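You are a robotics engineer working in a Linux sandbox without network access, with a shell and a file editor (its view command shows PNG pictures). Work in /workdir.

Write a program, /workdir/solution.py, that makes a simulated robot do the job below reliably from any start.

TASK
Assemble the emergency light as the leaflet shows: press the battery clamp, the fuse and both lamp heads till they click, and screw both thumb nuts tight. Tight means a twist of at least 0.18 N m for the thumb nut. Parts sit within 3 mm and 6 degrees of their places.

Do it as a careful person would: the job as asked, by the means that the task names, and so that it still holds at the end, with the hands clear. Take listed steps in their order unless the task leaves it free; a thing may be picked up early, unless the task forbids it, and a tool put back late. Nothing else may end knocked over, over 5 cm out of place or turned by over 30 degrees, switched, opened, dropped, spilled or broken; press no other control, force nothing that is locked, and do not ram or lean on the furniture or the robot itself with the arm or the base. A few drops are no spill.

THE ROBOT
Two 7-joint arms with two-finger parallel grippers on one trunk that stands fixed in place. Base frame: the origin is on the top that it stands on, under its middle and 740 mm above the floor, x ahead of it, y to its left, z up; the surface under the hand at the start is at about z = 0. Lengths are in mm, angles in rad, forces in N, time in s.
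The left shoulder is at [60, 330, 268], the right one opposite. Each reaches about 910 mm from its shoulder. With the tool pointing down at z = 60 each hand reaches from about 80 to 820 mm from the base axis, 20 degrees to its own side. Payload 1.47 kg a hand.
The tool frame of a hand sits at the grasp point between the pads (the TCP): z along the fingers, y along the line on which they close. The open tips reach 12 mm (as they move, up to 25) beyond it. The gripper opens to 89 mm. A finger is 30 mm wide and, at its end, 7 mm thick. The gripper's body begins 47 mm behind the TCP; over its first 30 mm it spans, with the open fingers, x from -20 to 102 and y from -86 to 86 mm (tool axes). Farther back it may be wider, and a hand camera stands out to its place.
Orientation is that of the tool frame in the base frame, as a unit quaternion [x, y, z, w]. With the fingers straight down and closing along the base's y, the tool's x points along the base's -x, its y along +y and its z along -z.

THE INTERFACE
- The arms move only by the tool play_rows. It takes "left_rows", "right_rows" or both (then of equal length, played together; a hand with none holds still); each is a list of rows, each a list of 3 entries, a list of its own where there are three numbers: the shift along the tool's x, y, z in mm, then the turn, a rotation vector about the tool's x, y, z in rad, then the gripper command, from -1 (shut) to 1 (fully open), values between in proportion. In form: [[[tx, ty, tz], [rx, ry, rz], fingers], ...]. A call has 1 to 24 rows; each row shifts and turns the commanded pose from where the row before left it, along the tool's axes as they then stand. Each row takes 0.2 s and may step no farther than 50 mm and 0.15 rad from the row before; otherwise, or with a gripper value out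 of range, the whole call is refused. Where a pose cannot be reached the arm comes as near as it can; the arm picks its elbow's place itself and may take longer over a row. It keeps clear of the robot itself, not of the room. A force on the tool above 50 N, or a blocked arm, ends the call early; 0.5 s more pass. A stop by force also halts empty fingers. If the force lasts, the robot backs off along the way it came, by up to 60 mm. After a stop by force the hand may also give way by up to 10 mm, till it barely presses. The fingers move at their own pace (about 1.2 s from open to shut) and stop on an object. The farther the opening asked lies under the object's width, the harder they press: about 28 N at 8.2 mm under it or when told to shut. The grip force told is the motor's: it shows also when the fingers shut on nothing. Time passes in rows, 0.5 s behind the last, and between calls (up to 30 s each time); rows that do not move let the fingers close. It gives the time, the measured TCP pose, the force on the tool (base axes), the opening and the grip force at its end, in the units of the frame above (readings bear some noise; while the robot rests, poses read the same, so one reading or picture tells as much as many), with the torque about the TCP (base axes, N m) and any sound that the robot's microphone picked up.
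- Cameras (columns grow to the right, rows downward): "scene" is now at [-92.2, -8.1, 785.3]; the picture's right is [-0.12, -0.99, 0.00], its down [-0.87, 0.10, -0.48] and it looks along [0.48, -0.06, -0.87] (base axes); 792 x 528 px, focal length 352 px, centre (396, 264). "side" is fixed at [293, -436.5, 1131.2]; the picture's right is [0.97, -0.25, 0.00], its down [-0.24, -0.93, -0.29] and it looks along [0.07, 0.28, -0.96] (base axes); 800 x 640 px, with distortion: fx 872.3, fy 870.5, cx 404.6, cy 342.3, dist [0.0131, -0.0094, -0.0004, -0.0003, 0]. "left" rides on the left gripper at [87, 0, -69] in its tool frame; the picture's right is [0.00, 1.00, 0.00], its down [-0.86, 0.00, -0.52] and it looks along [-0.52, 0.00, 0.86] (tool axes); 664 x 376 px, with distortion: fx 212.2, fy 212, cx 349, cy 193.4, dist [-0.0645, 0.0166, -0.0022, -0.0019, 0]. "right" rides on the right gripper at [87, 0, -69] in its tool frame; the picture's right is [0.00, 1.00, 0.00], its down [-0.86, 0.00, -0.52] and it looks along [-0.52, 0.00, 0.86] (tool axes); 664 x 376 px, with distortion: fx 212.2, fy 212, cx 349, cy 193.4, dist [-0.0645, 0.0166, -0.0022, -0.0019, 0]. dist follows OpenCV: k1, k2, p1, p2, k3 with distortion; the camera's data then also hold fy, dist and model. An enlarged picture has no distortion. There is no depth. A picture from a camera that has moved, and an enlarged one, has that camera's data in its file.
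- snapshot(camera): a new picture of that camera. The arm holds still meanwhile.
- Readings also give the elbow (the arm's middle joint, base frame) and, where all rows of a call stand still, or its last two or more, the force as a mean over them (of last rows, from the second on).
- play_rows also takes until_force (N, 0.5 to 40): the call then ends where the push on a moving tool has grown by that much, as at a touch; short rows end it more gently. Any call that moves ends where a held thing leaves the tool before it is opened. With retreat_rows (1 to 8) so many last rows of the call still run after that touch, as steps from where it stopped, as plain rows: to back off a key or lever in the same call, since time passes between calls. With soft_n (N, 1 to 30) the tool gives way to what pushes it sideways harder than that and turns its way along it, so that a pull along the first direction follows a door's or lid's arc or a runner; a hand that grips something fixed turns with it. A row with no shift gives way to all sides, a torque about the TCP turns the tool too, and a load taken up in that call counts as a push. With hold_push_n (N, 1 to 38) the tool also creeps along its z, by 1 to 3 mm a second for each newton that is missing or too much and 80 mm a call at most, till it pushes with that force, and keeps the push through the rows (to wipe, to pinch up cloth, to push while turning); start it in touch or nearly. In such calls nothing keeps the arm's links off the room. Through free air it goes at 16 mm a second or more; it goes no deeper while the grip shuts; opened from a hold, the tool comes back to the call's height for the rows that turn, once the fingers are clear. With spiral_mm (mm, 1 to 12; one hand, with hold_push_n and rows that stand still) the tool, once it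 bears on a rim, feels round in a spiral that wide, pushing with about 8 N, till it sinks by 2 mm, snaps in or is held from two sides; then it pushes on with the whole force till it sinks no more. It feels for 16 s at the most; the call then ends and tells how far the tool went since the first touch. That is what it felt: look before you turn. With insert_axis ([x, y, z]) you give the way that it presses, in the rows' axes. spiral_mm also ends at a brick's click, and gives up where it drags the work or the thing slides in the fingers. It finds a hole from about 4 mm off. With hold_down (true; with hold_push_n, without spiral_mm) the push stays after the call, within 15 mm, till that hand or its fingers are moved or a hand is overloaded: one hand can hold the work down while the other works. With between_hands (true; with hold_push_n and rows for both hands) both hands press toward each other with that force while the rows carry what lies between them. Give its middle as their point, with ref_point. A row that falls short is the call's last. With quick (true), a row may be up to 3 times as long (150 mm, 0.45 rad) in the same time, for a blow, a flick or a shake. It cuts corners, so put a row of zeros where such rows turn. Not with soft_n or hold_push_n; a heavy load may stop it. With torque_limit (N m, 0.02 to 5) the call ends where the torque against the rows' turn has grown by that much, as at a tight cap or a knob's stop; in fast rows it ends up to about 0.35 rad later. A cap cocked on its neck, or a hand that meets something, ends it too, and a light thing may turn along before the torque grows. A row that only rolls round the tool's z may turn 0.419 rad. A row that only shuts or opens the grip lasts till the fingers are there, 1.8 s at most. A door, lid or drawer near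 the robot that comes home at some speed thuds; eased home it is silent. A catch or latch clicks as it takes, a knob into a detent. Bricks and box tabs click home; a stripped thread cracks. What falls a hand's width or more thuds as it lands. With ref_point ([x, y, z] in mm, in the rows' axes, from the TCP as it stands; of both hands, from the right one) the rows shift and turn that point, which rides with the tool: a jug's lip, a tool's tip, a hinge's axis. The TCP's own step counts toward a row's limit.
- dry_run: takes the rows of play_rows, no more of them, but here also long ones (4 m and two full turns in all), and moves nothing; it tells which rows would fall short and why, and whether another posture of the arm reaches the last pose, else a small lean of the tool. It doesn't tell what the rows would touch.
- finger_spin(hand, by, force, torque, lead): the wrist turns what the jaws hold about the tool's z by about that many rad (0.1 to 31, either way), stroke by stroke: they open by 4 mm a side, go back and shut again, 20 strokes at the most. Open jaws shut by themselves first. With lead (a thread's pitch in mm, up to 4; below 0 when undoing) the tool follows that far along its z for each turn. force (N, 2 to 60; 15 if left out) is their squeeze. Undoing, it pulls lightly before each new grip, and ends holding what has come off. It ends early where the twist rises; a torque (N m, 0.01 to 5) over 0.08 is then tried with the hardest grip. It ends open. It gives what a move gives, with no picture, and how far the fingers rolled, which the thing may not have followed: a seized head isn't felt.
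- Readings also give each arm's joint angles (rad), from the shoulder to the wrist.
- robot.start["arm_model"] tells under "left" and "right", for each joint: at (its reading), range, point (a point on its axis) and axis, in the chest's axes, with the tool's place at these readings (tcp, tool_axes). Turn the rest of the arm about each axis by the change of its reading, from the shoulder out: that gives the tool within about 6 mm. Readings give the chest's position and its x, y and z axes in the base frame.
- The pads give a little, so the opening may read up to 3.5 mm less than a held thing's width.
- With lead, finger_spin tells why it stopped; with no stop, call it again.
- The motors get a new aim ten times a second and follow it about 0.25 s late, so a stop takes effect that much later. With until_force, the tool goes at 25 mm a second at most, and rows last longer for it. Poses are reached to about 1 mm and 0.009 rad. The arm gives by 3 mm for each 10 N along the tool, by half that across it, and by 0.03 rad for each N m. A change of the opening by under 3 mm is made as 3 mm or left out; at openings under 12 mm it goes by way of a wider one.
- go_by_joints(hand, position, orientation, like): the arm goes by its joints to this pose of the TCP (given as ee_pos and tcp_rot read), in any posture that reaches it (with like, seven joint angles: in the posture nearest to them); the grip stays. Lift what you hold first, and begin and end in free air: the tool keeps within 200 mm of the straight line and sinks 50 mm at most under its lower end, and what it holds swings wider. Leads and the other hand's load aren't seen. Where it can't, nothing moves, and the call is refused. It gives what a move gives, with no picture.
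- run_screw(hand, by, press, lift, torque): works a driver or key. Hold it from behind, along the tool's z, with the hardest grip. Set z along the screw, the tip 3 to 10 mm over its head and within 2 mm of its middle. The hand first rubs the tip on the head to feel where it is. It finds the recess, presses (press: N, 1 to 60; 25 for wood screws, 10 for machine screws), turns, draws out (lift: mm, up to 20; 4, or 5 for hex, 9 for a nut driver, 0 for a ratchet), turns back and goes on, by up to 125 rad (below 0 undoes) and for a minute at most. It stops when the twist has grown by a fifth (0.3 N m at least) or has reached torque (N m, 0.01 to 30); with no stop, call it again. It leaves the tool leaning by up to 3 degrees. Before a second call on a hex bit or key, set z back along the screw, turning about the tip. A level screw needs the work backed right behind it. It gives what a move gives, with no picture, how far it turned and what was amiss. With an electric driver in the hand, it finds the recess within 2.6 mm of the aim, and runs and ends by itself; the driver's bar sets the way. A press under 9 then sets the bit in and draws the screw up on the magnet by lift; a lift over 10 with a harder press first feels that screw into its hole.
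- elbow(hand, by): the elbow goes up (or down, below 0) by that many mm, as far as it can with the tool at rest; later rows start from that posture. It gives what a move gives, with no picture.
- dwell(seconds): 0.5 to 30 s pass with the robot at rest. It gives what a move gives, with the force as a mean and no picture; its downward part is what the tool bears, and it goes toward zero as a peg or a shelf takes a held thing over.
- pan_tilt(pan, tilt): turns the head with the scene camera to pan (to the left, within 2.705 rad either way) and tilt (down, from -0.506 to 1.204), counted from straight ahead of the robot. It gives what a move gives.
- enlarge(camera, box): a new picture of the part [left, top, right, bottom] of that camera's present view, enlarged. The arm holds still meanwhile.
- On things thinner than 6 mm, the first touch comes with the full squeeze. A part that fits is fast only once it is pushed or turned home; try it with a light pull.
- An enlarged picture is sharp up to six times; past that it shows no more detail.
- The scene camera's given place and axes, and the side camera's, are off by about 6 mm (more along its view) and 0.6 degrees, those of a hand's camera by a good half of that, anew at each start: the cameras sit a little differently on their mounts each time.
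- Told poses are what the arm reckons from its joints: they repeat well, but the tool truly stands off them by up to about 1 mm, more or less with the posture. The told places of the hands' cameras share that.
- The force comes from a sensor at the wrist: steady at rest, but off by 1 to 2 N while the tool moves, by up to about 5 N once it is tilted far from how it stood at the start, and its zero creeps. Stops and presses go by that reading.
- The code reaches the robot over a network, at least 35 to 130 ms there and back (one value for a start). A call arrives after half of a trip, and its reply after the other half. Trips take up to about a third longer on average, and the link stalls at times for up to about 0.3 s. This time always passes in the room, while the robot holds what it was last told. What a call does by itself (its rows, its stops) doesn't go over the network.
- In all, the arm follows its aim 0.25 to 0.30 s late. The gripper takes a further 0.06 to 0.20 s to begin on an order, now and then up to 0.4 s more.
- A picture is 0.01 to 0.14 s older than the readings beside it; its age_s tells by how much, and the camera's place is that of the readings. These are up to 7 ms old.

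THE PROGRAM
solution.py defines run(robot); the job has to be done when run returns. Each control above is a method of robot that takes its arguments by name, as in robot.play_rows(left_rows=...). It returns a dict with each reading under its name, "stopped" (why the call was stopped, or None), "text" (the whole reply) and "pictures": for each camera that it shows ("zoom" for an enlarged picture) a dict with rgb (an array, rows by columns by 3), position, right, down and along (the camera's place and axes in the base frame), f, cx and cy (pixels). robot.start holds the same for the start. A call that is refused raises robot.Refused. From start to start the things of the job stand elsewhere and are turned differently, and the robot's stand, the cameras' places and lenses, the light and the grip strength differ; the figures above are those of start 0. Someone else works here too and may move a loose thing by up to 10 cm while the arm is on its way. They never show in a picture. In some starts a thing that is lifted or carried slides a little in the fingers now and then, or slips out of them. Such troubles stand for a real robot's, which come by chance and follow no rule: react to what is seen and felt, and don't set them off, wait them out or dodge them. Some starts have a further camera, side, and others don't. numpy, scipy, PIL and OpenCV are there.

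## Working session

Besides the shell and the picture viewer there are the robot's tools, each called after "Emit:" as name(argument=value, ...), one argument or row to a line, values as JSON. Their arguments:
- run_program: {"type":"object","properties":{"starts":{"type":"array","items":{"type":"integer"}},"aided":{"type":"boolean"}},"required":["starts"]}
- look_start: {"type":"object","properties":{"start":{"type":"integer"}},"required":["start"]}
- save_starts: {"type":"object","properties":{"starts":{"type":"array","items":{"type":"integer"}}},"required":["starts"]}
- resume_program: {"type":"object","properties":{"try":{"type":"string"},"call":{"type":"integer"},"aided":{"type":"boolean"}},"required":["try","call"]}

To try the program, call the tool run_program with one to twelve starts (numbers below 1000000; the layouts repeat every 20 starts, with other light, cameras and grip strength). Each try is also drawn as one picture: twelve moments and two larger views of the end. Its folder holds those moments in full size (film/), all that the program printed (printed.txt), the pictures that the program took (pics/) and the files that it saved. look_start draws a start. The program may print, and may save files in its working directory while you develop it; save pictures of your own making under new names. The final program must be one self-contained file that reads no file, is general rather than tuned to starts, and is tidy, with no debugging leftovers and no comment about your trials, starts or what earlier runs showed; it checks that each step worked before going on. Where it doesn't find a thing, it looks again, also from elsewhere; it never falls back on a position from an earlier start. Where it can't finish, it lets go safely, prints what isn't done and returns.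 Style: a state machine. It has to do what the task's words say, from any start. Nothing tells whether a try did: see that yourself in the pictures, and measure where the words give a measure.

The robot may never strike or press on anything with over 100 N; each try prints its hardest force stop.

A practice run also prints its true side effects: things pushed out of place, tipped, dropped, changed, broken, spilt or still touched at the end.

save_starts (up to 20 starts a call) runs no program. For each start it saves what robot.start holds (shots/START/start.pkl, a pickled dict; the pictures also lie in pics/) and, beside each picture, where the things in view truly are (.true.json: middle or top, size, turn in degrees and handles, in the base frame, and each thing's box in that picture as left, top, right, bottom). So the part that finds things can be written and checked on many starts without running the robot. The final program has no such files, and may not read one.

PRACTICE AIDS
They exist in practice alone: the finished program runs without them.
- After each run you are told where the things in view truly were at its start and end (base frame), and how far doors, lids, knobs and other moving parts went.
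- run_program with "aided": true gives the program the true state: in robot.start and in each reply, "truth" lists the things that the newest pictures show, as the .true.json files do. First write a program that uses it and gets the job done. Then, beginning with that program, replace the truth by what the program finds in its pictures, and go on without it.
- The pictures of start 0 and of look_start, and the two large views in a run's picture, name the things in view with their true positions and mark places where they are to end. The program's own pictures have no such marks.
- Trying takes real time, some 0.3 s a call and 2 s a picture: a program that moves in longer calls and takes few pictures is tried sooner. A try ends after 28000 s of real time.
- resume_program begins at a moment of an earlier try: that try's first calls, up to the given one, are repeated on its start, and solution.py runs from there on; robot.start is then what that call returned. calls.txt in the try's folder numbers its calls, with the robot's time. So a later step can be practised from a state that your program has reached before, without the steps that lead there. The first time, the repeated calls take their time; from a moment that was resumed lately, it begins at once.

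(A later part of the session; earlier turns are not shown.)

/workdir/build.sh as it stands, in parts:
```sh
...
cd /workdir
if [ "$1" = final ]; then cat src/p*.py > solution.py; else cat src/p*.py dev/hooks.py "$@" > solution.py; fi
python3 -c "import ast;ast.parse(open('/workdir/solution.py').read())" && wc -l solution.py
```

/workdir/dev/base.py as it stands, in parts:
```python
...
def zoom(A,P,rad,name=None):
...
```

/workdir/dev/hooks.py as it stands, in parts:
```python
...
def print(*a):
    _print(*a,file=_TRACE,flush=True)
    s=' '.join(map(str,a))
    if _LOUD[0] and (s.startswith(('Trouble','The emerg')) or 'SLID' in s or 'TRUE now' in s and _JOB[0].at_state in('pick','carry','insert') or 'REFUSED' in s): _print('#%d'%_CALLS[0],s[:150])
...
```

View /workdir/tmp/m1011.png

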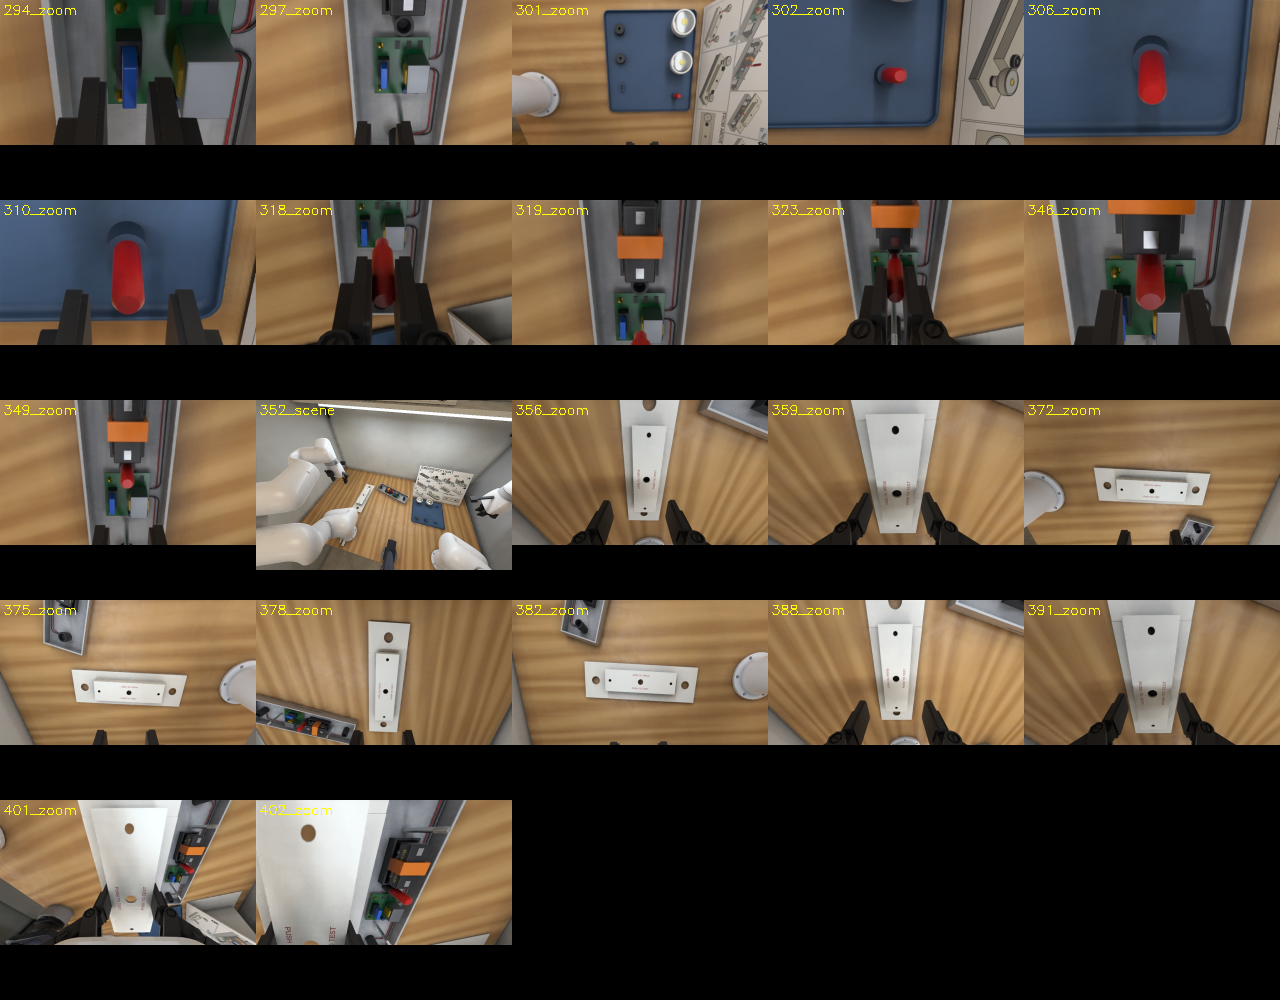

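```bash
cd /workdir && grep -n "^STUD_X\|SOCKET_X *=" solution.py; python3 - <<'E'
import numpy as np, math, cv2, glob, os, importlib.util
sp=importlib.util.spec_from_file_location('s','solution.py'); s=importlib.util.module_from_spec(sp); sp.loader.exec_module(s)
# housing, battery, board, plunger, cover, clamp, fuse, nut, lamp, nut, lamp : x,y,yaw (true end values as reported)
E={1002:[(489,79,-70),(475,117,-69),(504,41,-70),(489,79,-71),(488,80,110),(475,117,-69),(489,35,-70),(460,156,0),(444,199,-71),(517,3,0),(533,-40,-71)],
1005:[(495,66,-84),(491,105,-84),(501,25,-84),(495,66,-88),(495,66,96),(491,106,-84),(485,23,-84),(486,148,0),(481,193,-88),(505,-15,0),(510,-61,-88)],
1006:[(504,79,-95),(507,119,-94),(501,38,-95),(504,79,-94),(503,80,85),(507,119,-94),(485,39,-95),(510,161,0),(514,207,-94),(497,-2,0),(494,-48,-95)],
1008:[(494,69,-95),(498,109,-95),(490,28,-95),(494,69,-95),(494,69,85),(498,109,-95),(474,30,-94),(502,150,0),(506,196,-95),(486,-13,0),(482,-59,-95)],
1009:[(482,71,-91),(482,111,-91),(481,30,-91),(481,72,-93),(481,72,89),(482,111,-91),(465,30,-92),(483,153,0),(484,199,-91),(480,-11,0),(479,-57,-91)],
1011:[(496,87,-108),(508,125,-108),(483,48,-108),(496,87,-83),(495,88,72),(508,125,-109),(468,53,-109),(522,165,0),(536,209,-108),(470,10,0),(456,-34,-104)],
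1013:[(495,76,-88),(493,116,-88),(497,35,-88),(495,76,-85),(494,77,92),(494,116,-88),(481,34,-88),(492,158,0),(490,204,-84),(498,-6,0),(500,-52,-85)],
1018:[(492,86,-86),(490,126,-86),(495,45,-86),(492,86,-86),(492,86,94),(490,126,-86),(479,44,-86),(487,168,0),(484,214,-86),(498,4,0),(501,-42,-86)]}
seats=[(-40,0),(41,0),(0,0),(0,0),(-40,0),(41,-16),(-s.STUD_X,0),(-s.SOCKET_X,0),(s.STUD_X,0),(s.SOCKET_X,0)]
for k,v in E.items():
    hx,hy,a=v[0]; c,n=math.cos(math.radians(a)),math.sin(math.radians(a))
    d=[math.hypot(x-hx-c*u+n*w,y-hy-n*u-c*w) for (x,y,_),(u,w) in zip(v[1:],seats)]
    t=[abs((v[i][2]-a+90)%180-90) for i in (1,2,4,5,6,8,10)]
    print(k,'max off %.1f mm'%max(d),'max turn',max(t))
ims=[]
for k in E:
    f=sorted(glob.glob('runs/020_start%d/pics/*zoom.png'%k),key=lambda p:int(os.path.basename(p).split('_')[0]))[-1]
    g=sorted(glob.glob('runs/020_start%d/film/*.png'%k))[-1]
    row=[]
    for p in (g,f):
        im=cv2.imread(p)
        if p==g:
            h,w=im.shape[:2]; im=im[int(h*.3):int(h*.85),int(w*.35):int(w*.9)]
        im=cv2.resize(im,(320,210),interpolation=cv2.INTER_AREA); cv2.putText(im,str(k),(3,14),0,0.5,(0,255,255),1); row.append(im)
    ims.append(np.hstack(row))
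cv2.imwrite('tmp/ends020.png',np.vstack([np.hstack(ims[i:i+2]) for i in range(0,8,2)]))
E
md5sum solution.py
```

```text
1002 max off 1.4 mm max turn 1
1005 max off 1.7 mm max turn 4
1006 max off 1.4 mm max turn 1
1008 max off 1.1 mm max turn 1
1009 max off 1.4 mm max turn 1
1011 max off 1.4 mm max turn 4
1013 max off 1.4 mm max turn 4
1018 max off 1.0 mm max turn 0
d39797048c33b041a18de857b2d35473  solution.py
```

View /workdir/tmp/ends020.png

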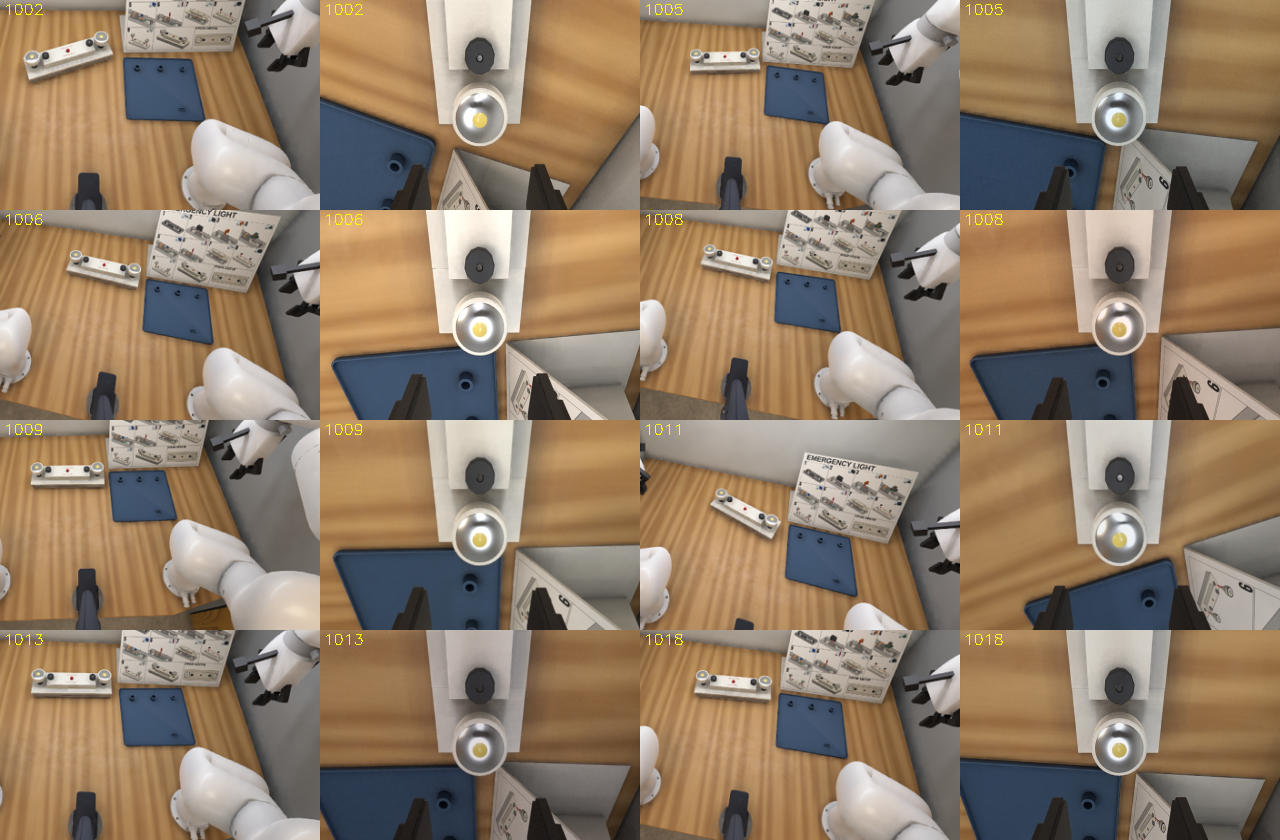

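```bash
cd /workdir && grep -H -E "Trouble|Not done" runs/019_*/printed.txt runs/020_*/printed.txt | cut -c1-170; echo; grep -l "The emergency light is assembled" runs/019_*/printed.txt runs/020_*/printed.txt | wc -l; md5sum runs/019_*/solution.py runs/020_*/solution.py solution.py | cut -c1-32 | sort | uniq -c
```

```text
runs/019_start1000/printed.txt:Trouble in carry: stopped in row 8 (right hand): the held thing left the tool; the commanded pose is now the measured one
runs/019_start1003/printed.txt:Trouble in carry: stopped in row 6 (right hand): the held thing left the tool; the commanded pose is now the measured one
runs/019_start1003/printed.txt:Trouble in carry: stopped in row 7 (right hand): the held thing left the tool; the commanded pose is now the measured one
runs/019_start1010/printed.txt:Trouble in carry: stopped in row 6 (right hand): the held thing left the tool; the commanded pose is now the measured one
runs/020_start1005/printed.txt:Trouble in pick: the battery clamp is not where it was seen
runs/020_start1008/printed.txt:Trouble in pick: the thumb nut is not where it was seen
runs/020_start1011/printed.txt:Trouble in pick: the battery is not where it was seen
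runs/020_start1011/printed.txt:Trouble in carry: stopped in row 5 (left hand): the held thing left the tool; the commanded pose is now the measured one

20
     21 d39797048c33b041a18de857b2d35473
```

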